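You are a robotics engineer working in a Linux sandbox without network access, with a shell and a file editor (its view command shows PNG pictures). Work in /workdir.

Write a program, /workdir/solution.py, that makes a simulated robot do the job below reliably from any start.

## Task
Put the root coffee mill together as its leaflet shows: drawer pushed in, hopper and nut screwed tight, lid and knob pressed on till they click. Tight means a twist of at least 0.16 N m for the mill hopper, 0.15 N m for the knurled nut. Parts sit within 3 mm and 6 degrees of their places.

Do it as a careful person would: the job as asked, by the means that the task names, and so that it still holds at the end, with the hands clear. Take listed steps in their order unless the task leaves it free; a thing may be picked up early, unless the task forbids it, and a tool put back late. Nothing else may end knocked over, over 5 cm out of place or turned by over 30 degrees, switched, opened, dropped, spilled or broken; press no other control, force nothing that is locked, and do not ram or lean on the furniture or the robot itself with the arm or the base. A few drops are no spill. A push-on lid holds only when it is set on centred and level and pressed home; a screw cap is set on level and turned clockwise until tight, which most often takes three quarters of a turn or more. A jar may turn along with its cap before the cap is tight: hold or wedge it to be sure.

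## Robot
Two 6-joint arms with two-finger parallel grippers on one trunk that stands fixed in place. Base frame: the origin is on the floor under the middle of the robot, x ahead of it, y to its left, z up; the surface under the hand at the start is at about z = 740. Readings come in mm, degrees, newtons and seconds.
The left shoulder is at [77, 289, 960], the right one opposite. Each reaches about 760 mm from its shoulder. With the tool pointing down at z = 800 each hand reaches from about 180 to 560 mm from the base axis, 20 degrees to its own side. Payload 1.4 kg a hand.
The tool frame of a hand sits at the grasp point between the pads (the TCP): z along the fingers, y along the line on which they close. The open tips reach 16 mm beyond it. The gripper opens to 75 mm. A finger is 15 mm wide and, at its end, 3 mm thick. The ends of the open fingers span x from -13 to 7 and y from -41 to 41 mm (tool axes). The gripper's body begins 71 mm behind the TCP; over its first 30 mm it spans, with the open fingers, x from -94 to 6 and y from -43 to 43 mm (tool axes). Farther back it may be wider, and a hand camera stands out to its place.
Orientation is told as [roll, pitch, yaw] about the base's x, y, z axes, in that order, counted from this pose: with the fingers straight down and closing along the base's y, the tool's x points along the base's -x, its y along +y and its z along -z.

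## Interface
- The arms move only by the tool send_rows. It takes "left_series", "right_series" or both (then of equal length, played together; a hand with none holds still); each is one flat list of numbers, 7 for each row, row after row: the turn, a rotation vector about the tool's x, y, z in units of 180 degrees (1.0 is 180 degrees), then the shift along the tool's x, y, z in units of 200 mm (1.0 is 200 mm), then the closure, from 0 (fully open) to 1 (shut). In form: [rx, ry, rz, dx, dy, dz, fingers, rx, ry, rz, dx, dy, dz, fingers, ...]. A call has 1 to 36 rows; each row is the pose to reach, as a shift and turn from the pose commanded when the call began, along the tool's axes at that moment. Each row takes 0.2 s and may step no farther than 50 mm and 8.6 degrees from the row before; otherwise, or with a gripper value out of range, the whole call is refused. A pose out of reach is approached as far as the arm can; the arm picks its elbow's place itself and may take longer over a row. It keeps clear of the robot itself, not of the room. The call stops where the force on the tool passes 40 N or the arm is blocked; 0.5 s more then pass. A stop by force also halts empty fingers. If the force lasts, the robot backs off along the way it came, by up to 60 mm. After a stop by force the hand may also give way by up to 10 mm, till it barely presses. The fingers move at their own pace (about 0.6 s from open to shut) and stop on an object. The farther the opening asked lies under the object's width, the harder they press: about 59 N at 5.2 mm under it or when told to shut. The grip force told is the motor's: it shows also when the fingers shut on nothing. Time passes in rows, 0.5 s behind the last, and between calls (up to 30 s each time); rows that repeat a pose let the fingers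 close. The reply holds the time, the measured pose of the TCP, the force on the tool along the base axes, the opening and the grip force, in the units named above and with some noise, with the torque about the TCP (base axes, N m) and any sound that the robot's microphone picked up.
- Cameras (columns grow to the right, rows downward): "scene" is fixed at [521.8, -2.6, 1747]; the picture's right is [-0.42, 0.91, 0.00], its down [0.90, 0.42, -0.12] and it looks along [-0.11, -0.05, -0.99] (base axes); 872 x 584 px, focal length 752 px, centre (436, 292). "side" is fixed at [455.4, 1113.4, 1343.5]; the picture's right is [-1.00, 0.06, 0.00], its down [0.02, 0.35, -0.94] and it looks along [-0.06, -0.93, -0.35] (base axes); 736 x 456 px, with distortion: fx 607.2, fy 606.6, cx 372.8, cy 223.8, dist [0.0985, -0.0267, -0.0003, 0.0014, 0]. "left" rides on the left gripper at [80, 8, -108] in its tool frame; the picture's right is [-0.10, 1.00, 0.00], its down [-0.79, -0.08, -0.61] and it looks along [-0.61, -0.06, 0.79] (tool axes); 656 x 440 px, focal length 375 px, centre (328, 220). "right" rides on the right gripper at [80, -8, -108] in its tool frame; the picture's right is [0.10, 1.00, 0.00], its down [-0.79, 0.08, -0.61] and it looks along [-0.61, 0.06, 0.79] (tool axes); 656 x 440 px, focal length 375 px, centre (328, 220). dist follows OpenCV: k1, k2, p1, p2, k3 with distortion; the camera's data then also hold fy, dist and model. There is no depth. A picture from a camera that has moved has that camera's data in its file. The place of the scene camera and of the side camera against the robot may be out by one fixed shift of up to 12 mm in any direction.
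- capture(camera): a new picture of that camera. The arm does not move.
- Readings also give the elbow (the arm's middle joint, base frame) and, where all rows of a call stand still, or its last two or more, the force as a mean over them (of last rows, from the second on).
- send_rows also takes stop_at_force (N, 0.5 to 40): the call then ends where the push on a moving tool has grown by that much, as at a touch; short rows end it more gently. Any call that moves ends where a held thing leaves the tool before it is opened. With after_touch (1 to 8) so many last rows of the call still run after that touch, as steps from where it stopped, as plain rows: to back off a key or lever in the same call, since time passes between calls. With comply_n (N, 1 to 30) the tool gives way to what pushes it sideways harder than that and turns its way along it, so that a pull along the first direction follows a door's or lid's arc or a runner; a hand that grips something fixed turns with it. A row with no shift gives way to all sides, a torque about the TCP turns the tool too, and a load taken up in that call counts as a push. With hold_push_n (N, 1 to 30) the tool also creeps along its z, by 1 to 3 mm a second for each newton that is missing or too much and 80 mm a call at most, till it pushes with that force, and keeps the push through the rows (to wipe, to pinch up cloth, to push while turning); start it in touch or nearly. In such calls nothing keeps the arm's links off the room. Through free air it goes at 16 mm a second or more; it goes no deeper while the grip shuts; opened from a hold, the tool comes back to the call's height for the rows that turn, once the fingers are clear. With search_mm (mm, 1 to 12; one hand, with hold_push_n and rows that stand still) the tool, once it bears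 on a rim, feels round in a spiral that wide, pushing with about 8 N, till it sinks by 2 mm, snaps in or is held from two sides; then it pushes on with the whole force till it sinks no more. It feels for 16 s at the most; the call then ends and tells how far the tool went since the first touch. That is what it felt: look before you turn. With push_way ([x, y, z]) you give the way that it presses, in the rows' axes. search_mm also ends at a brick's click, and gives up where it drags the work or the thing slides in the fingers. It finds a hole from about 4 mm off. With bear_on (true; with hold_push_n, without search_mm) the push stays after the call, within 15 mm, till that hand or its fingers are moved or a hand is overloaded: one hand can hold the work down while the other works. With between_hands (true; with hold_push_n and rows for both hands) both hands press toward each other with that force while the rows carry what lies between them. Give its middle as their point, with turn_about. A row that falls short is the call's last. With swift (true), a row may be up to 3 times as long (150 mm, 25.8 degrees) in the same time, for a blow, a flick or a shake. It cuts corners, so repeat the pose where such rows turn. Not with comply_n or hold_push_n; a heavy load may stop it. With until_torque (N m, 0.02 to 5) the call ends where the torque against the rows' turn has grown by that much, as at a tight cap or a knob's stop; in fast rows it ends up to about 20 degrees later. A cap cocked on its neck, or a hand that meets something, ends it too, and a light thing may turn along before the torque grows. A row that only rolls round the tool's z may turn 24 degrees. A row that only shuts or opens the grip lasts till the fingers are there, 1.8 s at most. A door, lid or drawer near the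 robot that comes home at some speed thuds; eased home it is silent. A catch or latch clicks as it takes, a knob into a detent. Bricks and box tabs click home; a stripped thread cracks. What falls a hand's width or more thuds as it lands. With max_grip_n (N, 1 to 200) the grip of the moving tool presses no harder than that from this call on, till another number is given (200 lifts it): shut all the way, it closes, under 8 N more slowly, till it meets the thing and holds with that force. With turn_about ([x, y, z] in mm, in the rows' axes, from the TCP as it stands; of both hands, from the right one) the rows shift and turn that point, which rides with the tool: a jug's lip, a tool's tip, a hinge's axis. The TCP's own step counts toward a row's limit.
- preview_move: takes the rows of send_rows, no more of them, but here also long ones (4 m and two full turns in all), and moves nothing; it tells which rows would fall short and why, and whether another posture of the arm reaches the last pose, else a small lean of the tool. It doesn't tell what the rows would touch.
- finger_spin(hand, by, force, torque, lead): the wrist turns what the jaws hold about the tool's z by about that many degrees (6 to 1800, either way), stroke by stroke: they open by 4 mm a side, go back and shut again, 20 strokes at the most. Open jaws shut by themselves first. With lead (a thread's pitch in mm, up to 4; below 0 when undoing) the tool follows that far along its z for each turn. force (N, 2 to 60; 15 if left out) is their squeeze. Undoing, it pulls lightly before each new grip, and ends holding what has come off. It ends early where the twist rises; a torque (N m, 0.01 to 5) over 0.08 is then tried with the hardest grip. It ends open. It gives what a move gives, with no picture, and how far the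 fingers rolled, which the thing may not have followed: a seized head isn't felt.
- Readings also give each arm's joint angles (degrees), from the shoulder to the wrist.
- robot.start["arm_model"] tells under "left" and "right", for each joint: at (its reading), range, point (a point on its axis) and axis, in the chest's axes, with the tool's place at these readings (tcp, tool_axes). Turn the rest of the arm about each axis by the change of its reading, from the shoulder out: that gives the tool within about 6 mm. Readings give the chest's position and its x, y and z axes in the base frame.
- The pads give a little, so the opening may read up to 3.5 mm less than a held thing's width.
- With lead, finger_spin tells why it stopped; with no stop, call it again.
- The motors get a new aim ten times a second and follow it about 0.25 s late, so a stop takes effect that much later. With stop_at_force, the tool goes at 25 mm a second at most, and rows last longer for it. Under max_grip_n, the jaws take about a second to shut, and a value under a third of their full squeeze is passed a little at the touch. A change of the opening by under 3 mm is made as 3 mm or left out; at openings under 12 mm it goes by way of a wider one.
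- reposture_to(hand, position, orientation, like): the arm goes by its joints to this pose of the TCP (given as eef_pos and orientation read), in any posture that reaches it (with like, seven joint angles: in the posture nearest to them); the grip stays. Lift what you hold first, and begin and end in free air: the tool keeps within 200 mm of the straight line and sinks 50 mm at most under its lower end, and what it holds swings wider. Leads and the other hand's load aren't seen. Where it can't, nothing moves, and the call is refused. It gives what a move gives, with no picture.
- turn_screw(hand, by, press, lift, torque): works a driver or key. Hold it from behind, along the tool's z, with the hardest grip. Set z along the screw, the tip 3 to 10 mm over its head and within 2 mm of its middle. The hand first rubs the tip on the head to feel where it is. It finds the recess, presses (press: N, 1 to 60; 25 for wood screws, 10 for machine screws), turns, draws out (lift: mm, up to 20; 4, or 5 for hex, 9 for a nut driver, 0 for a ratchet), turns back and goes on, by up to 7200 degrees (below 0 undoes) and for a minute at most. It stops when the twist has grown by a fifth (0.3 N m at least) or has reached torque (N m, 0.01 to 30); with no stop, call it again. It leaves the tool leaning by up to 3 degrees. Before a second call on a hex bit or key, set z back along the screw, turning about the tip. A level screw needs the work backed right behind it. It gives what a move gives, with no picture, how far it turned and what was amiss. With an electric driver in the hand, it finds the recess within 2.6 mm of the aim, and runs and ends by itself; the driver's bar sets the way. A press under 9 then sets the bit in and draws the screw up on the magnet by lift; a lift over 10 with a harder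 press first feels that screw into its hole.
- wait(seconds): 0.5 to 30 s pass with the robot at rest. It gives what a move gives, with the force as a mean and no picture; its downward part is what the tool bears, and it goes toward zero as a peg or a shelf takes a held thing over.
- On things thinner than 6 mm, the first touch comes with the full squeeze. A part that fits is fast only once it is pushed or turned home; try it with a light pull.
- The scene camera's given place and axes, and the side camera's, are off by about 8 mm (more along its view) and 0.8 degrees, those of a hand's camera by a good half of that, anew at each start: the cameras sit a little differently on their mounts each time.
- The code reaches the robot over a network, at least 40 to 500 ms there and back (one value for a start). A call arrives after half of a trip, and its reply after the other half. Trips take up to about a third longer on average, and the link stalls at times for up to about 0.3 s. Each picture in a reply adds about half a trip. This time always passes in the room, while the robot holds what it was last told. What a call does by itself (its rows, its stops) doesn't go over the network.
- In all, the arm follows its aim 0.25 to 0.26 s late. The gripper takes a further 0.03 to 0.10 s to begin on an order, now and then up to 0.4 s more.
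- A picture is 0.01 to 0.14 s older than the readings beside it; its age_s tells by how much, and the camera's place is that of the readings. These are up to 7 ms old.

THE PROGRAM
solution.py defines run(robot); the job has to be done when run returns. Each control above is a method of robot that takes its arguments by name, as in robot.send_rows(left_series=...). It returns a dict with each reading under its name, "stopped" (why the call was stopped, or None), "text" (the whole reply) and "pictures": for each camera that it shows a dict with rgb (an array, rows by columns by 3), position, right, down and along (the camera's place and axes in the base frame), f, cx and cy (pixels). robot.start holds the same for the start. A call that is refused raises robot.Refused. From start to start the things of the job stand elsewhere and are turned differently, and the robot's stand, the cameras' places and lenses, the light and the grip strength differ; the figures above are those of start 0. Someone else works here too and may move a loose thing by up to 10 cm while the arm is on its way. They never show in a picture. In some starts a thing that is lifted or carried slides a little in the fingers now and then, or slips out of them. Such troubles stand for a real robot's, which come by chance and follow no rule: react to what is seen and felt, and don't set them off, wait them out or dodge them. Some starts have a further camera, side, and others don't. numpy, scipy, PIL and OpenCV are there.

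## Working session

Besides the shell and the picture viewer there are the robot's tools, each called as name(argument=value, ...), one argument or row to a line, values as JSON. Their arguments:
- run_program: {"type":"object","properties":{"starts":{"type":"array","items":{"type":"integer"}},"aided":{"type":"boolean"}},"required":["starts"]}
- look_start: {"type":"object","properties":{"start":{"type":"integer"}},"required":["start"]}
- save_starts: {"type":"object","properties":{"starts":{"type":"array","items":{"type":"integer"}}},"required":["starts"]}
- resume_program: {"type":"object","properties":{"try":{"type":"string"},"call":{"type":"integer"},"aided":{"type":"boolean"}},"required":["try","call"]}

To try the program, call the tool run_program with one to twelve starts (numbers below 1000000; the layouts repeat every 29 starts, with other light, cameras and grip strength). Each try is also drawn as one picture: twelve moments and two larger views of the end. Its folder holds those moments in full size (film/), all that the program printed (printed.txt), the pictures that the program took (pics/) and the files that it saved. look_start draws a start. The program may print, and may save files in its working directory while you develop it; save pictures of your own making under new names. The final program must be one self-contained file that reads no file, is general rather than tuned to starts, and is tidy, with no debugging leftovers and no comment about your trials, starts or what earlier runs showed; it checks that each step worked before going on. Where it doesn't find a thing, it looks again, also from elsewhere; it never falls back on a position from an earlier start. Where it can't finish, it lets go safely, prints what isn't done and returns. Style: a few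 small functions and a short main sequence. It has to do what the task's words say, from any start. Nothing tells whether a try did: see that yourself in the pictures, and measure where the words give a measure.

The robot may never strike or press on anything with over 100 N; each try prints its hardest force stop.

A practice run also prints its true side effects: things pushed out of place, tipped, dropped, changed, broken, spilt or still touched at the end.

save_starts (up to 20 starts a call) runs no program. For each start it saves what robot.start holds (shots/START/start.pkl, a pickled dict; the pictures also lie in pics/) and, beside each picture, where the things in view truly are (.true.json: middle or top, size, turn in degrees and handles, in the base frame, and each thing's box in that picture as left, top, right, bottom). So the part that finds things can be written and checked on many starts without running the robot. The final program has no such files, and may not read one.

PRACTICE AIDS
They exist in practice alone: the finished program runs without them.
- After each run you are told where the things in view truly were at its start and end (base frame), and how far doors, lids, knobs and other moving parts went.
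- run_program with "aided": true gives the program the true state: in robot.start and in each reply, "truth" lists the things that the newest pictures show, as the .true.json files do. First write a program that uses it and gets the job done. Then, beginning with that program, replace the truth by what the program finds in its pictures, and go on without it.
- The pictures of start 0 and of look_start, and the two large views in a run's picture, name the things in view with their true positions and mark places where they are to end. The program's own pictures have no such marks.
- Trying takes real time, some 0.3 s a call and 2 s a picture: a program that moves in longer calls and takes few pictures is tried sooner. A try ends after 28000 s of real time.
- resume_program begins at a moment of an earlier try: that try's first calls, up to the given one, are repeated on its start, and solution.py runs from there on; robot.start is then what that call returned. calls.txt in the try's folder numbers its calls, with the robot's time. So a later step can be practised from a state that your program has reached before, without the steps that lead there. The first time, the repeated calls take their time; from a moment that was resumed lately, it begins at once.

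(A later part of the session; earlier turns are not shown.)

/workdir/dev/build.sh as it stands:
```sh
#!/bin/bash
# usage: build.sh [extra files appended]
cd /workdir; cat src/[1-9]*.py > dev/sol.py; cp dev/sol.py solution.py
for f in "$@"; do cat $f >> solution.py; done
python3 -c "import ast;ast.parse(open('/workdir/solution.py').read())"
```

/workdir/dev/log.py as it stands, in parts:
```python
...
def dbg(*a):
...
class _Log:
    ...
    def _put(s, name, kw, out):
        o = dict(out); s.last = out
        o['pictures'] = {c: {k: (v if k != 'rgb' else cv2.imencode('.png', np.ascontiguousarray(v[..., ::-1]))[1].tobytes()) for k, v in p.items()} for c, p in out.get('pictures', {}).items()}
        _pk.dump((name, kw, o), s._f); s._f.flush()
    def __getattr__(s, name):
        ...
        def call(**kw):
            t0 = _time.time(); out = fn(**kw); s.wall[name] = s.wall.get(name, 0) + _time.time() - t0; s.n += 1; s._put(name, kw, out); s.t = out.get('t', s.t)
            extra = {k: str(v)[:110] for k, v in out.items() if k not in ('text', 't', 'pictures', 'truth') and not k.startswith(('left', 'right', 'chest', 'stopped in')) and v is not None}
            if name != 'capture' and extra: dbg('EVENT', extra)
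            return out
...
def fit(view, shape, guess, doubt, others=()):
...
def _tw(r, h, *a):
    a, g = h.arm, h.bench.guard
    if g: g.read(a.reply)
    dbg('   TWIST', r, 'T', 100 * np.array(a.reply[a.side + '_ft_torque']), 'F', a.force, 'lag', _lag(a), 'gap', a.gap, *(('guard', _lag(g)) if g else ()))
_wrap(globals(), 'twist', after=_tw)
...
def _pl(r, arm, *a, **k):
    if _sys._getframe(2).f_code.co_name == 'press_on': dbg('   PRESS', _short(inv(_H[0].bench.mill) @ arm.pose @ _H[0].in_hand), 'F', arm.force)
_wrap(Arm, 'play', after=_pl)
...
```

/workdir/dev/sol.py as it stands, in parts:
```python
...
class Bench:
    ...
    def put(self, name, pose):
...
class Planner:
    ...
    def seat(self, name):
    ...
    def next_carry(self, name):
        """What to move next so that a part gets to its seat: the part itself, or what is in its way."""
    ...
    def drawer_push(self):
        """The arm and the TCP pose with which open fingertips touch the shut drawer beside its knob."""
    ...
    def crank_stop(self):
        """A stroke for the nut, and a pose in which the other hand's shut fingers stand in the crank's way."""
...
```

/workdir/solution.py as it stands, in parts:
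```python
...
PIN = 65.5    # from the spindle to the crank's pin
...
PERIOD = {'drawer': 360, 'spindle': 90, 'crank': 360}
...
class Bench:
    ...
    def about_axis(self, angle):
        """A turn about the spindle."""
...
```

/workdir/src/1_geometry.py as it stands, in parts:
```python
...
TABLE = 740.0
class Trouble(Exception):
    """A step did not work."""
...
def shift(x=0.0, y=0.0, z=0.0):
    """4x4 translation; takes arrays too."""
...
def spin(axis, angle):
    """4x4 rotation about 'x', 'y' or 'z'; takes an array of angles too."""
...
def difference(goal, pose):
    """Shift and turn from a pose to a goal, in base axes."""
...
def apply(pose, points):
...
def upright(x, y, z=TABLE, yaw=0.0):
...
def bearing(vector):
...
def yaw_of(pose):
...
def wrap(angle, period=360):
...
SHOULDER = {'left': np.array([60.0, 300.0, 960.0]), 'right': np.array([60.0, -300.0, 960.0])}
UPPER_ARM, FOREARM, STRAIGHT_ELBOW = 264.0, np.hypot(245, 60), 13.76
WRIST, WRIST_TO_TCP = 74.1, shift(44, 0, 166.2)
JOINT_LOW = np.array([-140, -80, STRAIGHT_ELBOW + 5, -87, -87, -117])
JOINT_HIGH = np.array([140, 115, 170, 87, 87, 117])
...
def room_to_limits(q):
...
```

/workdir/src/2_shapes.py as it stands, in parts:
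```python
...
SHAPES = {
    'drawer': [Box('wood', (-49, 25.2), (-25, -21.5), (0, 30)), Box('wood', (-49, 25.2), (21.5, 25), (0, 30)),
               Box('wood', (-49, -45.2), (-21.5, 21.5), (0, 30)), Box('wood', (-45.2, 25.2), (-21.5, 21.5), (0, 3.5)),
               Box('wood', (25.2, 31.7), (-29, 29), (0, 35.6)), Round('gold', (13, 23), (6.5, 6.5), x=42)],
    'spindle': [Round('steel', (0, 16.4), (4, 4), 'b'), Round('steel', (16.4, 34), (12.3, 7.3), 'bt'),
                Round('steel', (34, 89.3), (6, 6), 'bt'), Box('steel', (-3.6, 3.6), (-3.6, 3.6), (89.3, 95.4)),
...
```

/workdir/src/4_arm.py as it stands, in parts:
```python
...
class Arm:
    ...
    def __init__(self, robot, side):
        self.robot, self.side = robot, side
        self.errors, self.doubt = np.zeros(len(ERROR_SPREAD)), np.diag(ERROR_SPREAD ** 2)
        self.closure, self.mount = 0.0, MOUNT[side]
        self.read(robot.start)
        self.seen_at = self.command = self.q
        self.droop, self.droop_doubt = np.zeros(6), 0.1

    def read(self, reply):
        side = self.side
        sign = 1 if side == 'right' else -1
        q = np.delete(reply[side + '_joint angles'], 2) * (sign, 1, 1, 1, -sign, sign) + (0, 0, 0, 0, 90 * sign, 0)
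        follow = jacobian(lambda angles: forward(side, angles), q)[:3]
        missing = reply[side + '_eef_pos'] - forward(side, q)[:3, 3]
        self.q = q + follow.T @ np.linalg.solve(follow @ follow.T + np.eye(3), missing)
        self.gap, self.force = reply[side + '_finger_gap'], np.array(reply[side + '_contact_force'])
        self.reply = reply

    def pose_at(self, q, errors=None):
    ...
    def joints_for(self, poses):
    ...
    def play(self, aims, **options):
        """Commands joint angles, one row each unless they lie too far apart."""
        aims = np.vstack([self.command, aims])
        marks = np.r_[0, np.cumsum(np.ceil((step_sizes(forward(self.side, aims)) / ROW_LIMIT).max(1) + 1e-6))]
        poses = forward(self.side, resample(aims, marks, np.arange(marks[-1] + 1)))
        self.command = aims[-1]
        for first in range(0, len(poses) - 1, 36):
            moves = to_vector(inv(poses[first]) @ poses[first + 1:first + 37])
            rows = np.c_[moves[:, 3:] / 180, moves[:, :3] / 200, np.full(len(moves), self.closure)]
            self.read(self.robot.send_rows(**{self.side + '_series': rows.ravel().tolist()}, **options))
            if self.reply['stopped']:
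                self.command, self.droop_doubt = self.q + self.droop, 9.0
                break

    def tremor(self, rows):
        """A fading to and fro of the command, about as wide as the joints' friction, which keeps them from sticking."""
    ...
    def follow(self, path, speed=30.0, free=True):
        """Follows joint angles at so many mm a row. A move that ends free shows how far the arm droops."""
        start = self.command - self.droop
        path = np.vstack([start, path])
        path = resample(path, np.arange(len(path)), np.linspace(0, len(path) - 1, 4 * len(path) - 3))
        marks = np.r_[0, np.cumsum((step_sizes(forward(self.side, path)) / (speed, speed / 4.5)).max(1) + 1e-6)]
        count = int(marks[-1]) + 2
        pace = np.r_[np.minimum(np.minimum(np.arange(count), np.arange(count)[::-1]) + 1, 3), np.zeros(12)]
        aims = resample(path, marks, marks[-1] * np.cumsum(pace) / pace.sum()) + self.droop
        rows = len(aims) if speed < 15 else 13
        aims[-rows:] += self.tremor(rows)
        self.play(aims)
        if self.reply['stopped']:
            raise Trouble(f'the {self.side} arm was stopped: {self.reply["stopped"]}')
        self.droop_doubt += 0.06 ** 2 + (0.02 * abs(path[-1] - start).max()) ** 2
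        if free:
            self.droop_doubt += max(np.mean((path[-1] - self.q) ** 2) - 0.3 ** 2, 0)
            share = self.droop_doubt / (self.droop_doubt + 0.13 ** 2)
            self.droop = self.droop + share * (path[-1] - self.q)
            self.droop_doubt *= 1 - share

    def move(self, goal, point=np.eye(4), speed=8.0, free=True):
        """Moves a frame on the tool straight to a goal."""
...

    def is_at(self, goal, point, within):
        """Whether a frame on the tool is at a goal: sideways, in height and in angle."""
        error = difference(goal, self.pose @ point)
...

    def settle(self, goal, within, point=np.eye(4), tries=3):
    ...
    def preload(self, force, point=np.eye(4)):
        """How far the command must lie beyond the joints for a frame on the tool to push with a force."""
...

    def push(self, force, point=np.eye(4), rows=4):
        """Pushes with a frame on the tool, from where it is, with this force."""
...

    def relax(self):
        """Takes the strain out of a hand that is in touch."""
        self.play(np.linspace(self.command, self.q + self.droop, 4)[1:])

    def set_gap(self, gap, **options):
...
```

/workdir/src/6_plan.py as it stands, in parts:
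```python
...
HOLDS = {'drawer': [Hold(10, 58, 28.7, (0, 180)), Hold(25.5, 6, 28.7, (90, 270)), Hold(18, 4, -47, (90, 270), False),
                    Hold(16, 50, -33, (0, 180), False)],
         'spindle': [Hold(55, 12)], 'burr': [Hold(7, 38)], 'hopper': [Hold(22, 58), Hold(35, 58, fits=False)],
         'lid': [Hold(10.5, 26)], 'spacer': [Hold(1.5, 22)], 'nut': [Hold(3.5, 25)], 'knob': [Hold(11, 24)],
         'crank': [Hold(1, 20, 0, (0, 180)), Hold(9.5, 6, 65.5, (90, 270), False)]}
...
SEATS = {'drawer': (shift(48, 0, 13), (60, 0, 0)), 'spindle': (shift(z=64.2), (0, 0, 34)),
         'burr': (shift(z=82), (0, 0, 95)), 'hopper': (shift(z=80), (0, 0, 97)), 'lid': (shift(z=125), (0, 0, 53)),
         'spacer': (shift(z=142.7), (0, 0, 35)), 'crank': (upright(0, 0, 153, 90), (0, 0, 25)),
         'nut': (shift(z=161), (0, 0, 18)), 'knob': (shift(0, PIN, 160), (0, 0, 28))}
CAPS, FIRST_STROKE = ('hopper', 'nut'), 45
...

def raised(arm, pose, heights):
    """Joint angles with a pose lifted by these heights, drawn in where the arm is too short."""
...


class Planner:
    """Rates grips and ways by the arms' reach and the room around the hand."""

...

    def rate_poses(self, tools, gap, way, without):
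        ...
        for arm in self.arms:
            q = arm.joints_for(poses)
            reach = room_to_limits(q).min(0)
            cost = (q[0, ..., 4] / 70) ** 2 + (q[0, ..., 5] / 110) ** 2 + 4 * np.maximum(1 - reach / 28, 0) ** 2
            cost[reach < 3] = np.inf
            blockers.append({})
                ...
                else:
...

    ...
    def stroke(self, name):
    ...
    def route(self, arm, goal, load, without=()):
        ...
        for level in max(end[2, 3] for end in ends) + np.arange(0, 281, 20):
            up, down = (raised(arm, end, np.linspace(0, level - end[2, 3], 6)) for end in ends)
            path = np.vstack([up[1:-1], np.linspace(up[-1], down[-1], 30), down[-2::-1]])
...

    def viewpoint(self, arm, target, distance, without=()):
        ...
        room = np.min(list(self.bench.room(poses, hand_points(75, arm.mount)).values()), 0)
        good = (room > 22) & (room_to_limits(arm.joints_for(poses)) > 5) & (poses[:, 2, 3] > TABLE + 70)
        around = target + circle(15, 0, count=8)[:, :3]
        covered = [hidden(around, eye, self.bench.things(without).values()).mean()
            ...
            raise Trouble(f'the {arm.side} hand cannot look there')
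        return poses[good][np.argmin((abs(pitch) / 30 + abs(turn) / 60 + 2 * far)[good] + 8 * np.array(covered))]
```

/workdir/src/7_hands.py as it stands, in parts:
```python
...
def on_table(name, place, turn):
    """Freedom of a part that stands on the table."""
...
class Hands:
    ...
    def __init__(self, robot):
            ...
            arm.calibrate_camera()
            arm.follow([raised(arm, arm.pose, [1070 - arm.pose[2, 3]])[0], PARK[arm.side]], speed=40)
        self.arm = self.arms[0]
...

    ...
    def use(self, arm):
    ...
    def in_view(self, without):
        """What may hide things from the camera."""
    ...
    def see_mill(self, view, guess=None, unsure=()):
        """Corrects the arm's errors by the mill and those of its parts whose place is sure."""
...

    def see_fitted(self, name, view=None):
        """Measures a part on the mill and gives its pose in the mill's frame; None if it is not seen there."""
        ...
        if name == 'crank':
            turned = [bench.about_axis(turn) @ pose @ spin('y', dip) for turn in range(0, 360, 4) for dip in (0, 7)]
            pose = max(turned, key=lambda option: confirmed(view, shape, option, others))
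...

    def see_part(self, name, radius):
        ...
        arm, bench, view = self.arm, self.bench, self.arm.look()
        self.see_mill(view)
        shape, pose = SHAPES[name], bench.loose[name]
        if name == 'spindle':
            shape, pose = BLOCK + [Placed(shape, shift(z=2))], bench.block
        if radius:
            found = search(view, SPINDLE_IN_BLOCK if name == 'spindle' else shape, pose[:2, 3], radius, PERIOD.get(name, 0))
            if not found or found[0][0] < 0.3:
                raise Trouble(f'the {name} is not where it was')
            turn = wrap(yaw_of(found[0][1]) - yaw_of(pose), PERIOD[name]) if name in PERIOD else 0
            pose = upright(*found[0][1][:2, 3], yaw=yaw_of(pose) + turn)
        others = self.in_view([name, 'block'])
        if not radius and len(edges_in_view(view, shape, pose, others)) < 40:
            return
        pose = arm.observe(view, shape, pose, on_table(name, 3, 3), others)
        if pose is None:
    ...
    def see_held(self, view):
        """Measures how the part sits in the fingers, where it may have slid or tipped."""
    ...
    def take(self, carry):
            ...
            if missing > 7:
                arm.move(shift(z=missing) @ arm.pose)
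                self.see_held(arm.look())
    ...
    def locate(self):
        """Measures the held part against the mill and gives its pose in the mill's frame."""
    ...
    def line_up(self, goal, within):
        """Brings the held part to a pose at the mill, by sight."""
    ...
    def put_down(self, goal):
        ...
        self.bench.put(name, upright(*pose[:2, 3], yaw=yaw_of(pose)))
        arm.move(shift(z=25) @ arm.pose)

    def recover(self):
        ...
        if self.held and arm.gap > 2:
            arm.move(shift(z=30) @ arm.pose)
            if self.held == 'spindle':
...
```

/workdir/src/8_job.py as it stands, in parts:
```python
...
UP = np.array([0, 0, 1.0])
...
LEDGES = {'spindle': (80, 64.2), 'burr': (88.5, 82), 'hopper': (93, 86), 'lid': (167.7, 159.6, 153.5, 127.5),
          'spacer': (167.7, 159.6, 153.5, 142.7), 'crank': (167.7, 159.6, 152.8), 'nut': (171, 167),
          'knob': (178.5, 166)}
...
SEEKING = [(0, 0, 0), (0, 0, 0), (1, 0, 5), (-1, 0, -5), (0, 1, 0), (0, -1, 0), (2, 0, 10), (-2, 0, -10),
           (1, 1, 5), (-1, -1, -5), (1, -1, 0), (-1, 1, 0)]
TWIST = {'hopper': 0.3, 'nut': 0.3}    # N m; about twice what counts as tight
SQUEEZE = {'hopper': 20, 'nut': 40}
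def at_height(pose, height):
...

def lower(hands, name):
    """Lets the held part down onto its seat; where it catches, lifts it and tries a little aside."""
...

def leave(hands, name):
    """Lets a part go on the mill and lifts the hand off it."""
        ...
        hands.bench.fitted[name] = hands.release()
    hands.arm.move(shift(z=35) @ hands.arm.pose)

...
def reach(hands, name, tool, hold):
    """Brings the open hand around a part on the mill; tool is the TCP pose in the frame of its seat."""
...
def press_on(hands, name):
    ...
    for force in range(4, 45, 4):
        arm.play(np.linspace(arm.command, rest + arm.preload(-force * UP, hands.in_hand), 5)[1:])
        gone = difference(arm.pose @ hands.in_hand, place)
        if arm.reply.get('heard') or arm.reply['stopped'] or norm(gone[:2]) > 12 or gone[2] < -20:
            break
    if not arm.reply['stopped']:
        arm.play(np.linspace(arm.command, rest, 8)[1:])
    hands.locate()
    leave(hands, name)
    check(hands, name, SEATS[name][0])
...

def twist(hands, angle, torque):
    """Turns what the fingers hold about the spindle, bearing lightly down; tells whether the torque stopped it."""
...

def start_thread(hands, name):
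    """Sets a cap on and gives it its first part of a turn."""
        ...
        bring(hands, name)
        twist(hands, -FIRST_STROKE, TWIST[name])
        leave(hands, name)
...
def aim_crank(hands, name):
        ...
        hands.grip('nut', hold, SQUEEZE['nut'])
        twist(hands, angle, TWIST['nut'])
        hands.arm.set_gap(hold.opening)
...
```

```bash
cd /workdir && cp -r src /tmp/src_v2 && python3 - <<'E'
import re
def sub(path, old, new, count=1):
    s=open(path).read(); assert old in s, (path, old); open(path,'w').write(s.replace(old,new,count))
sub('src/1_geometry.py','JOINT_LOW = np.array([-140, -80, STRAIGHT_ELBOW + 5, -87, -87, -117])','JOINT_LOW = np.array([-140, -80, 26, -87, -87, -117])    # with a straighter elbow, friction reads as a large force')
A='src/4_arm.py'
sub(A,"self.droop, self.droop_doubt = np.zeros(6), 0.1","self.droop, self.droop_doubt, self.cut_short = np.zeros(6), 0.1, None")
sub(A,"""        self.gap, self.force = reply[side + '_finger_gap'], np.array(reply[side + '_contact_force'])
        self.reply = reply
""","""        self.gap, self.twist, self.reply = reply[side + '_finger_gap'], reply[side + '_ft_torque'][2], reply
""")
sub(A,'''        """Commands joint angles, one row each unless they lie too far apart."""''','''        """Commands joint angles, one row each unless they lie too far apart. Tells why if the call is cut short."""''')
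sub(A,"""            if self.reply['stopped']:
                self.command, self.droop_doubt = self.q + self.droop, 9.0
                break
""","""            if self.reply['stopped'] or 'out of reach' in self.reply['text']:
                self.command, self.cut_short = self.q + self.droop, self.reply['stopped'] or 'out of reach'
                return self.cut_short
        return None
""")
sub(A,"""        start = self.command - self.droop
        path = np.vstack([start, path])
""","""        if self.cut_short and not self.play(self.command + self.tremor(10)):
            self.command, self.cut_short = self.q + self.droop, None
        start = self.command - self.droop
        path = np.vstack([start, path])
""")
sub(A,"""        self.play(aims)
        if self.reply['stopped']:
            raise Trouble(f'the {self.side} arm was stopped: {self.reply["stopped"]}')
""","""        if self.play(aims):
            raise Trouble(f'the {self.side} arm did not arrive: {self.cut_short}')
""")
sub(A,'''    def is_at(self''','''    def raised(self, pose, heights, elbow=38):
        """Joint angles with a pose lifted by these heights, drawn in where the elbow would get too straight."""
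        outward = pose[:2, 3] - SHOULDER[self.side][:2]
        pull = -np.outer(outward / norm(outward), np.arange(0, 300, 2))
        q = self.joints_for(shift(*pull, np.array(heights)[:, None]) @ pose)
        elbow = np.clip(self.joints_for(pose)[2] - 0.1, JOINT_LOW[2], elbow)
        return np.clip(q[np.arange(len(q)), (q[..., 2] >= elbow).argmax(1)], JOINT_LOW, JOINT_HIGH)

    def lift(self, height):
        self.follow(self.raised(self.pose, np.linspace(0, height, 6)[1:], JOINT_LOW[2]), speed=8)

    def is_at(self''')
s=open(A).read(); a=s.index('    def push(self'); b=s.index('    def relax'); open(A,'w').write(s[:a]+s[b:])
P='src/6_plan.py'
s=open(P).read(); a=s.index('def raised(arm'); b=s.index('class Planner'); open(P,'w').write(s[:a]+s[b:])
sub(P,"(raised(arm, end, np.linspace","(arm.raised(end, np.linspace")
sub(P,"4 * np.maximum(1 - reach / 28, 0) ** 2","4 * np.maximum(1 - reach / 24, 0) ** 2")
sub(P,"""        good = (room > 22) & (room_to_limits(arm.joints_for(poses)) > 5) & (poses[:, 2, 3] > TABLE + 70)
""","""        q = arm.joints_for(poses)
        good = (room > 22) & (room_to_limits(q) > 5) & (poses[:, 2, 3] > TABLE + 70)
        cost = abs(pitch) / 30 + abs(turn) / 60 + 2 * far + np.maximum(50 - q[:, 2], 0) / 15
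""")
sub(P,"np.argmin((abs(pitch) / 30 + abs(turn) / 60 + 2 * far)[good] + 8 * np.array(covered))","np.argmin(cost[good] + 8 * np.array(covered))")
H='src/7_hands.py'
sub(H,"raised(arm, arm.pose, [1070 - arm.pose[2, 3]])[0]","arm.raised(arm.pose, [1070 - arm.pose[2, 3]])[0]")
sub(H,"arm.move(shift(z=missing) @ arm.pose)","arm.lift(missing)")
sub(H,"arm.move(shift(z=25) @ arm.pose)","arm.lift(25)")
sub(H,"arm.move(shift(z=30) @ arm.pose)","arm.lift(30)",2)
sub(H,"""            turn = wrap(yaw_of(found[0][1]) - yaw_of(pose), PERIOD[name]) if name in PERIOD else 0
            pose = upright(*found[0][1][:2, 3], yaw=yaw_of(pose) + turn)
        others = self.in_view([name, 'block'])
""","""            turn = wrap(yaw_of(found[0][1]) - yaw_of(pose), PERIOD[name]) if name in PERIOD else 0
            guesses = [upright(*found[0][1][:2, 3], yaw=yaw_of(pose) + turn + more)
                       for more in (range(-45, 45, 15) if name == 'spindle' else [0])]
            fits = [fit(view, shape, guess, on_table(name, 4, 6), others) for guess in guesses]
            pose = max(fits, key=lambda found: found.support).pose
""")
sub(H,"""        if radius:
            found = search""","""        others = self.in_view([name, 'block'])
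        if radius:
            found = search""")
sub(H,"""        self.see_mill(view)
        self.see_held(view)
        return inv""","""        self.see_mill(view)
        self.see_held(view)
        if self.held == 'knob':
            self.see_fitted('crank', view, 12)
        return inv""")
sub(H,"def see_fitted(self, name, view=None):","def see_fitted(self, name, view=None, swing=180):")
sub(H,"for turn in range(0, 360, 4) for dip in (0, 7)]","for turn in range(-swing, swing, 3) for dip in (-7, 0, 7)]")
J='src/8_job.py'
sub(J,"hands.arm.move(shift(z=35) @ hands.arm.pose)","hands.arm.lift(35)")
s=open(J).read(); a=s.index('def lower(hands'); b=s.index('def leave(')
s=s[:a]+'''def goal_of(hands, name):
    """Where the held part belongs; the knob follows the crank's pin."""
    goal = hands.carry.goal
    if name == 'knob':
        return upright(*apply(hands.bench.fitted['crank'], [(PIN, 0, 22)])[0, :2], goal[2, 3], yaw_of(goal))
    return goal


def sink(hands, aim, ledges):
    """Lowers the held part, leaning on it a little where it catches; tells at which height it ends."""
    for depth in np.linspace(ledges[0], ledges[-1] - 5, int((ledges[0] - ledges[-1]) / 22) + 2)[1:]:
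        for lean in (0, 12):
            hands.arm.move(at_height(aim, depth - lean), hands.in_hand, speed=2.5, free=False)
            height = hands.locate()[2, 3]
            if height < depth + 7.5:
                break
        else:
            break
    return height


def lower(hands, name):
    """Lets the held part down onto its seat; where it catches, lifts it and tries a little aside."""
    arm, ledges, first = hands.arm, np.array(LEDGES[name]), LEDGES[name][0]
    if hands.locate()[2, 3] > first + 30:
        hands.line_up(at_height(goal_of(hands, name), 176), (2, 4, 2))
        arm.move(at_height(goal_of(hands, name), first + 9), hands.in_hand, speed=6)
    beyond = 0.0
    for along, across, turn in SEEKING:
        goal = goal_of(hands, name)
        sight = goal[:3, 3] - (arm.pose @ arm.mount)[:3, 3]
        step, turn = (1.7, 0) if ledges[0] == first else (0.9, turn * (name == 'crank'))
        aside = apply(spin('z', bearing(sight)), [(step * along - beyond, step * across, 0)])[0]
        aim = shift(*aside) @ goal @ spin('z', turn)
        hands.line_up(at_height(aim, ledges[0] + 6), (0.9, 3.5, 1.2))
        height = sink(hands, aim, ledges)
        ledges = ledges[abs(ledges - height).argmin():]
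        if len(ledges) == 1:
            return
        if ledges[0] == first:
            beyond = np.clip(0.7 * (height - first) * norm(sight[:2]) / max(-sight[2], 50), -1.5, 1.5)
        arm.move(at_height(aim, ledges[0] + 6), hands.in_hand, speed=4)
    raise Trouble(f'the {name} does not go on')


'''+s[b:]
open(J,'w').write(s)
sub(J,"""        arm.play(np.linspace(arm.command, rest + arm.preload(-force * UP, hands.in_hand), 5)[1:])
        gone = difference(arm.pose @ hands.in_hand, place)
        if arm.reply.get('heard') or arm.reply['stopped'] or norm(gone[:2]) > 12 or gone[2] < -20:
            break
    if not arm.reply['stopped']:
        arm.play(np.linspace(arm.command, rest, 8)[1:])
    hands.locate()
""","""        stopped = arm.play(np.linspace(arm.command, rest + arm.preload(-force * UP, hands.in_hand), 5)[1:])
        gone = difference(arm.pose @ hands.in_hand, place)
        if stopped or arm.reply.get('heard') or norm(gone[:2]) > 15 or gone[2] < -20:
            break
    if not stopped:
        arm.play(np.linspace(arm.command, rest, 8)[1:])
    hands.locate()
""")
s=open(J).read(); a=s.index('def twist(hands'); b=s.index('def start_thread(')
s=s[:a]+'''def turning(hands, angle, step):
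    """Commands that turn the hand about the spindle, bearing lightly down."""
    arm = hands.arm
    turns = hands.bench.about_axis(np.linspace(0, angle, int(abs(angle) / step) + 2)[1:])
    return arm.joints_for(turns @ arm.pose) + arm.droop + arm.preload(-4 * UP)


def twist(hands, angle):
    """Turns what the fingers hold; tells whether its resistance ended the stroke."""
    aims = turning(hands, angle, 5)
    return bool(hands.arm.play([*aims, aims[-1] - hands.arm.preload(-4 * UP)], until_torque=SNUG))


def pull_tight(hands, angle):
    """Turns on in small steps; tells whether the twist got high enough."""
    arm = hands.arm
    for aim in turning(hands, angle, 3):
        if arm.play([aim]) or arm.twist > TIGHT:
            break
    tight = arm.twist > TIGHT
    arm.relax()
    return tight


def tighten(hands, name, stroke):
    """Screws a cap down stroke by stroke, and pulls it tight once it resists."""
    arm, hold, bench, snug = stroke.arm, HOLDS[name][0], hands.bench, False
    hands.use(arm)
    reach(hands, name, stroke.tool, hold)
    for _ in range(int(3600 / stroke.angle)):
        hands.grip(name, hold, SQUEEZE[name])
        tight = snug and pull_tight(hands, -min(stroke.angle, 60))
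        snug = not snug and twist(hands, -stroke.angle)
        arm.set_gap(hold.opening)
        height = bench.fitted[name][2, 3] - TABLE
        if tight and height < SEATS[name][0][2, 3] + 1.8:
            return leave(hands, name)
        grip = at_height(bench.mill, height) @ stroke.tool
        arm.move(grip, speed=30)
        if hands.see_fitted(name) is None:
            raise Trouble(f'the {name} is not seen')
        arm.settle(grip, (2.5, 3, 3))
    raise Trouble(f'the {name} does not screw down')


'''+s[b:]
s=s.replace("twist(hands, -FIRST_STROKE, TWIST[name])","twist(hands, -FIRST_STROKE)").replace("twist(hands, angle, TWIST['nut'])","twist(hands, angle)")
s=s.replace("TWIST = {'hopper': 0.3, 'nut': 0.3}    # N m; about twice what counts as tight","SNUG, TIGHT = 0.2, 0.42    # N m; the second is a reading, of which up to 0.2 is the wrist's own friction")
open(J,'w').write(s)
L='dev/log.py'
sub(L,"cv2.imencode('.png', np.ascontiguousarray(v[..., ::-1]))","cv2.imencode('.jpg', np.ascontiguousarray(v[..., ::-1]), [cv2.IMWRITE_JPEG_QUALITY, 96, cv2.IMWRITE_JPEG_SAMPLING_FACTOR, cv2.IMWRITE_JPEG_SAMPLING_FACTOR_444])")
sub(L,"'F', a.force, 'lag'","'F', a.reply[a.side + '_contact_force'], 'lag'")
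sub(L,"'F', arm.force)","'F', arm.reply[arm.side + '_contact_force'])\n    if _sys._getframe(2).f_code.co_name == 'pull_tight': dbg('   PULL', arm.twist, 'yaw', round(yaw_of(arm.pose), 1))")
sub(L,"if name != 'capture' and extra: dbg('EVENT', extra)","extra.pop('stops so far', 0)\n            if name != 'capture' and 'out of reach' in out['text']: extra['reach'] = out['text'][out['text'].index('out of reach'):][40:170]\n            if name != 'capture' and extra: dbg('EVENT', extra)")
E
dev/build.sh dev/log.py && OMP_NUM_THREADS=1 python3 -c "
import solution,cv2; print(cv2.IMWRITE_JPEG_SAMPLING_FACTOR_444)" && rm -f dbg.txt fits.pkl; cat dev/tplan.py; du -sh runs; df -h /workdir | tail -1
```

```text
1118481
"""tplan.py starts: seat plans (drawer push, strokes, crank stop) on the saved benches"""
import sys,json,time; sys.path.insert(0,'/workdir/dev')
from sol import *; import rd,pickle,types
def bench(s):
    st=pickle.load(open(f'/workdir/shots/{s}/start.pkl','rb')); mill,leaf,T,vp=pickle.load(open(f'/workdir/shots/{s}/bench.pkl','rb'))
    b=Bench.__new__(Bench); b.mill,b.leaflet,b.loose,b.fitted,b.block,b.guard,b.overview=mill,leaf,{},{},None,None,View(st['pictures']['scene'],vp)
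    for n in T: b.put(n,T[n])
    r=types.SimpleNamespace(start=st); return b,Planner(b,[Arm(r,'left'),Arm(r,'right')])
pitch=lambda T:np.degrees(np.arccos(-T[2,2]))
if __name__=='__main__':
  for s in map(int,sys.argv[1:]):
    if not __import__('os').path.exists(f'/workdir/shots/{s}/bench.pkl'): continue
    b,P=bench(s); t0=time.time(); out=f'{s:2d} {b.mill[0,3]:.0f},{b.mill[1,3]:.0f},{yaw_of(b.mill):.0f}'
    for n in SHAPES:
        del b.loose[n]; b.fitted[n]=P.seat(n)
        try:
            if n=='drawer': a,T=P.drawer_push(); out+=f' | push {a.side[0]}{pitch(T):.0f}'
            if n in CAPS: k=P.stroke(n); out+=f' | {n} {k.arm.side[0]}{pitch(k.tool):.0f} {k.angle} c{k.cost:.1f}'
            if n=='nut':
                for turn in (0,-45):
                    b.fitted['crank']=P.seat('crank')@spin('z',turn); k,T=P.crank_stop(); q=[a for a in P.arms if a is not k.arm][0].joints_for(T)
                    out+=f' | {k.arm.side[0]}{pitch(k.tool):.0f} {k.angle} c{k.cost:.1f} B{pitch(T):.0f} at {bearing((inv(b.mill)@T)[:3,3]):.0f}'
        except Trouble as e: out+=' | '+str(e)
    print(out,f'{time.time()-t0:.0f}s',flush=True)
467M	runs
/dev/vda        252G  2.2G   79G   3% /
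```

```bash
cd /workdir && cat > dev/dry.py <<'E'
"""dry.py starts: the planner alone through the whole job"""
from tplan import *
import os
for s in map(int,sys.argv[1:]):
    if not os.path.exists(f'/workdir/shots/{s}/bench.pkl'): continue
    b,P=bench(s); t0=time.time(); out=f'{s:2d} {b.mill[0,3]:.0f},{b.mill[1,3]:.0f},{yaw_of(b.mill):.0f}'
    for n in SHAPES:
        try:
            for k in range(10):
                c=P.next_carry(n); e=min(c.arm.joints_for(p@c.tool)[2] for p in (b.loose[c.name],c.goal))
                aside=c.goal[2,3]<TABLE+5
                if aside or c.cost>7 or e<40: out+=f' | {c.name[:4]}{"~" if aside else ""} {c.arm.side[0]}{c.lean[0]:.0f} c{c.cost:.0f} e{e:.0f}'
                if aside: b.put(c.name,c.goal)
                else: break
        except Trouble as e: out+=' | !!'+str(e)
        del b.loose[n]; b.fitted[n]=P.seat(n)
        try:
            if n=='drawer': P.drawer_push()
            if n=='hopper': P.stroke(n)
            if n=='nut': P.stroke(n); b.fitted['crank']=P.seat('crank')@spin('z',-45); P.crank_stop(); b.fitted['crank']=P.seat('crank')
        except Trouble as e: out+=' | !!'+str(e)
    print(out,f'{time.time()-t0:.0f}s',flush=True)
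E
cd dev && (OMP_NUM_THREADS=1 nohup nice python3 dry.py $(seq 0 28) > /tmp/dry.txt 2>&1 &) ; echo
```

```text
(no output)
```

run_program(
  starts=[4,1,0,2,6],
)

```text
start 4: the program ran to its end; ended at 2029 s after 766 calls; force stops 0; side effects: none; picture: runs/026_start4/film.png
truly, at the start (base frame, mm): mill drawer middle [367.0, 100.0, 758.0], turned -112.0 degrees; burr spindle middle [627.0, -8.0, 794.0], turned -101.0 degrees; ring burr middle [543.0, -199.0, 748.0], turned -101.0 degrees; spacer ring middle [298.0, -69.0, 744.0], turned -39.0 degrees; mill crank middle [378.0, -26.0, 753.0], turned 68.0 degrees; mill hopper middle [631.0, 213.0, 765.0], turned 12.0 degrees; hopper lid middle [467.0, -107.0, 749.0], turned 59.0 degrees; knurled nut middle [505.0, 319.0, 748.0], turned 173.0 degrees; crank knob middle [494.0, 232.0, 754.0], turned 141.0 degrees; leaf drying tray middle [362.0, -320.0, 751.0], turned -90.0 degrees; roof peg middle [497.0, -291.0, 760.0], turned -90.0 degrees; peg block middle [497.0, -315.0, 751.0], turned -90.0 degrees; roof peg middle [497.0, -339.0, 760.0], turned -90.0 degrees; spindle block middle [627.0, -8.0, 748.0], turned -101.0 degrees; root coffee carton middle [347.0, 490.0, 750.0], turned 7.0 degrees
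truly, at the end (base frame, mm): mill drawer middle [508.0, 121.0, 770.0], turned -90.0 degrees; burr spindle middle [527.0, 119.0, 856.0], turned -90.0 degrees; ring burr middle [527.0, 119.0, 828.0], turned -65.0 degrees; spacer ring middle [527.0, 120.0, 887.0], turned -3.0 degrees; mill crank middle [531.0, 87.0, 905.0], turned -83.0 degrees; mill hopper middle [527.0, 120.0, 845.0], turned 119.0 degrees; hopper lid middle [527.0, 120.0, 874.0], turned 89.0 degrees; knurled nut middle [527.0, 119.0, 909.0], turned 123.0 degrees; crank knob middle [535.0, 54.0, 915.0], turned 105.0 degrees; flower drying tray middle [362.0, -470.0, 751.0], turned -90.0 degrees; root coffee carton middle [347.0, 490.0, 750.0], turned 7.0 degrees; leaf drying tray middle [362.0, -320.0, 751.0], turned -90.0 degrees; yellow mailer right front ear middle [322.0, 671.0, 741.0], turned to -0.0 degrees (shut 90.0, open 0.0)
truly, parts that move: yellow mailer right front ear turns from 90 (shut) to 0 (open) degrees: -0 at the start, -0 to -0 on the way, -0 at the end; yellow mailer right inner wall turns from 90 (shut) to 0 (open) degrees: 0 at the start, 0 to 0 on the way, 0 at the end; yellow mailer right wall top turns from 90 (shut) to 0 (open) degrees: 0 at the start, 0 to 0 on the way, 0 at the end; yellow mailer right outer wall turns from 90 (shut) to 0 (open) degrees: -0 at the start, -0 to -0 on the way, -0 at the end; yellow mailer right back ear turns from 90 (shut) to 0 (open) degrees: 0 at the start, 0 to 0 on the way, 0 at the end
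drawer: the drawer is not where it was
nut: the left arm did not arrive: stopped in row 7 (left hand): the held thing left the tool; the commanded pose is now the measured one
knob: the knob is not home
knob: the knob is not home
knob: the knob is not home
knob: the knob is not home
knob: the knob is not home
Not done: the knob could not be fitted

start 1: the program ran to its end; ended at 2783 s after 984 calls; force stops 0; side effects: none; picture: runs/026_start1/film.png
truly, at the start (base frame, mm): mill drawer middle [339.0, 186.0, 758.0], turned -129.0 degrees; burr spindle middle [550.0, -151.0, 794.0], turned -86.0 degrees; ring burr middle [532.0, 205.0, 748.0], turned -170.0 degrees; spacer ring middle [426.0, -133.0, 744.0], turned 165.0 degrees; mill crank middle [390.0, -3.0, 753.0], turned 105.0 degrees; mill hopper middle [639.0, -28.0, 765.0], turned 43.0 degrees; hopper lid middle [307.0, -96.0, 749.0], turned 22.0 degrees; knurled nut middle [455.0, 136.0, 748.0], turned 28.0 degrees; crank knob middle [598.0, 131.0, 754.0], turned -83.0 degrees; leaf drying tray middle [362.0, -420.0, 751.0], turned -90.0 degrees; flower drying tray middle [362.0, -570.0, 751.0], turned -90.0 degrees; roof peg middle [497.0, -439.0, 760.0], turned -90.0 degrees; roof peg middle [497.0, -391.0, 760.0], turned -90.0 degrees; peg block middle [497.0, -415.0, 751.0], turned -90.0 degrees; root coffee carton middle [347.0, 390.0, 750.0], turned 7.0 degrees; root drying tray middle [517.0, -550.0, 751.0], turned -90.0 degrees
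truly, at the end (base frame, mm): mill drawer middle [508.0, 21.0, 770.0], turned -90.0 degrees; burr spindle middle [527.0, 20.0, 856.0], turned -96.0 degrees; ring burr middle [527.0, 20.0, 828.0], turned 175.0 degrees; spacer ring middle [527.0, 20.0, 887.0], turned 179.0 degrees; mill crank middle [527.0, -13.0, 905.0], turned -90.0 degrees; mill hopper middle [527.0, 20.0, 845.0], turned -164.0 degrees; hopper lid middle [527.0, 20.0, 874.0], turned 50.0 degrees; knurled nut middle [527.0, 19.0, 909.0], turned -23.0 degrees; crank knob middle [527.0, -46.0, 915.0], turned -97.0 degrees; flower drying tray middle [362.0, -570.0, 751.0], turned -90.0 degrees; leaf drying tray middle [362.0, -420.0, 751.0], turned -90.0 degrees; yellow mailer right front ear middle [321.0, 571.0, 741.0], turned to -0.0 degrees (shut 90.0, open 0.0); root coffee carton middle [347.0, 390.0, 750.0], turned 7.0 degrees; yellow mailer front wall middle [320.0, 690.0, 741.0], turned to 0.0 degrees (shut 90.0, open 0.0); yellow mailer right wall top middle [405.0, 527.0, 741.0], turned to 0.0 degrees (shut 90.0, open 0.0); yellow mailer right inner wall middle [405.0, 494.0, 741.0], turned to 0.0 degrees (shut 90.0, open 0.0)
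truly, parts that move: yellow mailer right front ear turns from 90 (shut) to 0 (open) degrees: -0 at the start, -0 to -0 on the way, -0 at the end; yellow mailer front wall turns from 90 (shut) to 0 (open) degrees: 0 at the start, 0 to 0 on the way, 0 at the end; yellow mailer right wall top turns from 90 (shut) to 0 (open) degrees: 0 at the start, 0 to 0 on the way, 0 at the end; yellow mailer right inner wall turns from 90 (shut) to 0 (open) degrees: 0 at the start, 0 to 0 on the way, 0 at the end; yellow mailer right outer wall turns from 90 (shut) to 0 (open) degrees: -0 at the start, -0 to -0 on the way, -0 at the end; yellow mailer right back ear turns from 90 (shut) to 0 (open) degrees: 0 at the start, 0 to 0 on the way, 0 at the end
hopper: the right hand is held up
hopper: the left hand is held up
crank: the crank is not on the mill
knob: the knob is not home
knob: the knob is not home
knob: the knob is not home
knob: the knob is not home
knob: the knob is not home
Not done: the knob could not be fitted

start 0: the program ran to its end; ended at 1936 s after 717 calls; force stops 0; side effects: none; picture: runs/026_start0/film.png
truly, at the start (base frame, mm): mill drawer middle [452.0, 117.0, 758.0], turned -143.0 degrees; burr spindle middle [376.0, -180.0, 794.0], turned -166.0 degrees; ring burr middle [597.0, -118.0, 748.0], turned 80.0 degrees; spacer ring middle [425.0, 39.0, 744.0], turned -42.0 degrees; mill crank middle [332.0, 39.0, 753.0], turned 14.0 degrees; mill hopper middle [651.0, -40.0, 765.0], turned -172.0 degrees; hopper lid middle [403.0, -62.0, 749.0], turned -170.0 degrees; knurled nut middle [280.0, -126.0, 748.0], turned 88.0 degrees; crank knob middle [581.0, 102.0, 754.0], turned -159.0 degrees; spindle block middle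 [376.0, -180.0, 748.0], turned -166.0 degrees; roof peg middle [181.0, -380.0, 760.0], turned -135.0 degrees; peg block middle [164.0, -397.0, 751.0], turned -135.0 degrees; coffee mill leaflet middle [665.0, -279.0, 873.0], turned -131.0 degrees; vent cowl middle [206.0, -475.0, 755.0], turned -135.0 degrees; root coffee carton middle [627.0, 278.0, 750.0], turned -38.0 degrees
truly, at the end (base frame, mm): mill drawer middle [479.0, -98.0, 770.0], turned -135.0 degrees; burr spindle middle [493.0, -111.0, 856.0], turned -116.0 degrees; ring burr middle [493.0, -111.0, 828.0], turned 85.0 degrees; spacer ring middle [493.0, -111.0, 887.0], turned -67.0 degrees; mill crank middle [482.0, -142.0, 905.0], turned -109.0 degrees; mill hopper middle [493.0, -111.0, 845.0], turned -89.0 degrees; hopper lid middle [493.0, -111.0, 874.0], turned 142.0 degrees; knurled nut middle [493.0, -112.0, 909.0], turned 143.0 degrees; crank knob middle [472.0, -173.0, 915.0], turned 180.0 degrees; root drying tray middle [83.0, -507.0, 751.0], turned -135.0 degrees; vent cowl middle [206.0, -475.0, 755.0], turned -135.0 degrees; roof peg middle [181.0, -380.0, 760.0], turned -135.0 degrees; peg block middle [164.0, -397.0, 751.0], turned -135.0 degrees; drying safe leaflet middle [156.0, -863.0, 873.0], turned -135.0 degrees
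truly, parts that move: yellow mailer right inner wall turns from 90 (shut) to 0 (open) degrees: 0 at the start, 0 to 0 on the way, 0 at the end; yellow mailer right wall top turns from 90 (shut) to 0 (open) degrees: 0 at the start, 0 to 0 on the way, 0 at the end; yellow mailer right lid wing turns from 90 (shut) to 0 (open) degrees: 0 at the start, 0 to 0 on the way, 0 at the end; yellow mailer right outer wall turns from 90 (shut) to 0 (open) degrees: -0 at the start, -0 to -0 on the way, -0 at the end
knob: the knob is not on the mill
knob: the knob is not home
knob: the knob is not home
knob: the knob is not home
knob: the knob is not home
Not done: the knob could not be fitted

start 2: the program ran to its end; ended at 714 s after 191 calls; force stops 0; side effects: none; picture: runs/026_start2/film.png
truly, at the start (base frame, mm): mill drawer middle [594.0, 237.0, 758.0], turned 114.0 degrees; burr spindle middle [535.0, -161.0, 794.0], turned -94.0 degrees; ring burr middle [461.0, 129.0, 748.0], turned 80.0 degrees; spacer ring middle [599.0, -144.0, 744.0], turned -40.0 degrees; mill crank middle [433.0, -212.0, 753.0], turned 153.0 degrees; mill hopper middle [379.0, 152.0, 765.0], turned 7.0 degrees; hopper lid middle [359.0, 22.0, 749.0], turned 76.0 degrees; knurled nut middle [571.0, 118.0, 748.0], turned 138.0 degrees; crank knob middle [390.0, -68.0, 754.0], turned 150.0 degrees; root coffee carton middle [347.0, 390.0, 750.0], turned 7.0 degrees; yellow mailer right front ear middle [322.0, 571.0, 741.0], turned to -0.0 degrees (shut 90.0, open 0.0); yellow mailer right inner wall middle [405.0, 494.0, 741.0], turned to 0.0 degrees (shut 90.0, open 0.0); yellow mailer right wall top middle [405.0, 527.0, 741.0], turned to 0.0 degrees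 (shut 90.0, open 0.0); yellow mailer right outer wall middle [405.0, 561.0, 741.0], turned to -0.0 degrees (shut 90.0, open 0.0); yellow mailer front wall middle [321.0, 690.0, 741.0], turned to 0.0 degrees (shut 90.0, open 0.0); wrapped soap middle [492.0, 395.0, 749.0], turned -5.0 degrees
truly, at the end (base frame, mm): mill drawer middle [322.0, -144.0, 758.0], turned 121.0 degrees; burr spindle middle [535.0, -161.0, 794.0], turned -94.0 degrees; ring burr middle [461.0, 129.0, 748.0], turned 80.0 degrees; spacer ring middle [599.0, -144.0, 744.0], turned -40.0 degrees; mill crank middle [433.0, -212.0, 753.0], turned 153.0 degrees; mill hopper middle [379.0, 152.0, 765.0], turned 7.0 degrees; hopper lid middle [294.0, 52.0, 749.0], turned 58.0 degrees; knurled nut middle [571.0, 118.0, 748.0], turned 138.0 degrees; crank knob middle [390.0, -68.0, 754.0], turned 150.0 degrees; flower drying tray middle [362.0, -570.0, 751.0], turned -90.0 degrees; leaf drying tray middle [362.0, -420.0, 751.0], turned -90.0 degrees; root coffee carton middle [347.0, 390.0, 750.0], turned 7.0 degrees; yellow mailer right wall top middle [405.0, 527.0, 741.0], turned to 0.0 degrees (shut 90.0, open 0.0); yellow mailer right outer wall middle [405.0, 561.0, 741.0], turned to -0.0 degrees (shut 90.0, open 0.0); yellow mailer right inner wall middle [405.0, 494.0, 741.0], turned to 0.0 degrees (shut 90.0, open 0.0)
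truly, parts that move: yellow mailer right front ear turns from 90 (shut) to 0 (open) degrees: -0 at the start, -0 to -0 on the way, -0 at the end; yellow mailer right inner wall turns from 90 (shut) to 0 (open) degrees: 0 at the start, 0 to 0 on the way, 0 at the end; yellow mailer right wall top turns from 90 (shut) to 0 (open) degrees: 0 at the start, 0 to 0 on the way, 0 at the end; yellow mailer right outer wall turns from 90 (shut) to 0 (open) degrees: -0 at the start, -0 to -0 on the way, -0 at the end; yellow mailer front wall turns from 90 (shut) to 0 (open) degrees: 0 at the start, 0 to 0 on the way, 0 at the end; yellow mailer right back ear turns from 90 (shut) to 0 (open) degrees: 0 at the start, 0 to 0 on the way, 0 at the end; yellow mailer right lid wing turns from 90 (shut) to 0 (open) degrees: 0 at the start, 0 to 0 on the way, 0 at the end
drawer: the left arm did not arrive: stopped in row 7 (left hand): the held thing left the tool; the commanded pose is now the measured one
drawer: the way for the drawer could not be cleared
drawer: the way for the drawer could not be cleared
drawer: the way for the drawer could not be cleared
drawer: the way for the drawer could not be cleared
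Not done: the drawer could not be fitted

start 6: the program ran to its end; ended at 1979 s after 685 calls; force stops 0; side effects: none; picture: runs/026_start6/film.png
truly, at the start (base frame, mm): mill drawer middle [681.0, -57.0, 758.0], turned 60.0 degrees; burr spindle middle [438.0, -216.0, 794.0], turned -113.0 degrees; ring burr middle [376.0, -274.0, 748.0], turned 104.0 degrees; spacer ring middle [398.0, -96.0, 744.0], turned 28.0 degrees; mill crank middle [322.0, -118.0, 753.0], turned -92.0 degrees; mill hopper middle [624.0, -173.0, 765.0], turned 139.0 degrees; hopper lid middle [480.0, 31.0, 749.0], turned 112.0 degrees; knurled nut middle [324.0, -10.0, 748.0], turned 157.0 degrees; crank knob middle [581.0, 18.0, 754.0], turned -86.0 degrees; spindle block middle [438.0, -216.0, 748.0], turned -113.0 degrees; roof peg middle [181.0, -380.0, 760.0], turned -135.0 degrees; peg block middle [164.0, -397.0, 751.0], turned -135.0 degrees; roof peg middle [147.0, -414.0, 760.0], turned -135.0 degrees; vent cowl middle [206.0, -475.0, 755.0], turned -135.0 degrees; leaf drying tray middle [65.0, -305.0, 751.0], turned -135.0 degrees; coffee mill leaflet middle [720.0, -305.0, 873.0], turned -132.0 degrees
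truly, at the end (base frame, mm): mill drawer middle [480.0, -98.0, 770.0], turned -135.0 degrees; burr spindle middle [493.0, -111.0, 856.0], turned -139.0 degrees; ring burr middle [493.0, -111.0, 828.0], turned 135.0 degrees; spacer ring middle [493.0, -111.0, 887.0], turned 41.0 degrees; mill crank middle [472.0, -136.0, 905.0], turned -131.0 degrees; mill hopper middle [493.0, -111.0, 845.0], turned -83.0 degrees; hopper lid middle [493.0, -111.0, 874.0], turned 100.0 degrees; knurled nut middle [493.0, -112.0, 909.0], turned 87.0 degrees; crank knob middle [450.0, -161.0, 915.0], turned -85.0 degrees; roof peg middle [147.0, -414.0, 760.0], turned -135.0 degrees; vent cowl middle [206.0, -475.0, 755.0], turned -135.0 degrees; root drying tray middle [83.0, -507.0, 751.0], turned -135.0 degrees; roof peg middle [181.0, -380.0, 760.0], turned -135.0 degrees; peg block middle [164.0, -397.0, 751.0], turned -135.0 degrees; leaf drying tray middle [65.0, -305.0, 751.0], turned -135.0 degrees; drying safe leaflet middle [156.0, -863.0, 873.0], turned -135.0 degrees
truly, parts that move: yellow mailer right inner wall turns from 90 (shut) to 0 (open) degrees: 0 at the start, 0 to 0 on the way, 0 at the end; yellow mailer right wall top turns from 90 (shut) to 0 (open) degrees: 0 at the start, 0 to 0 on the way, 0 at the end; yellow mailer right lid wing turns from 90 (shut) to 0 (open) degrees: 0 at the start, 0 to 0 on the way, 0 at the end; yellow mailer right outer wall turns from 90 (shut) to 0 (open) degrees: -0 at the start, -0 to -0 on the way, -0 at the end; yellow mailer right back ear turns from 90 (shut) to 0 (open) degrees: 0 at the start, 0 to 0 on the way, 0 at the end
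knob: the knob is not home
knob: the knob is not home
knob: the knob is not home
knob: the knob is not home
knob: the right arm did not arrive: out of reach
Not done: the knob could not be fitted
```

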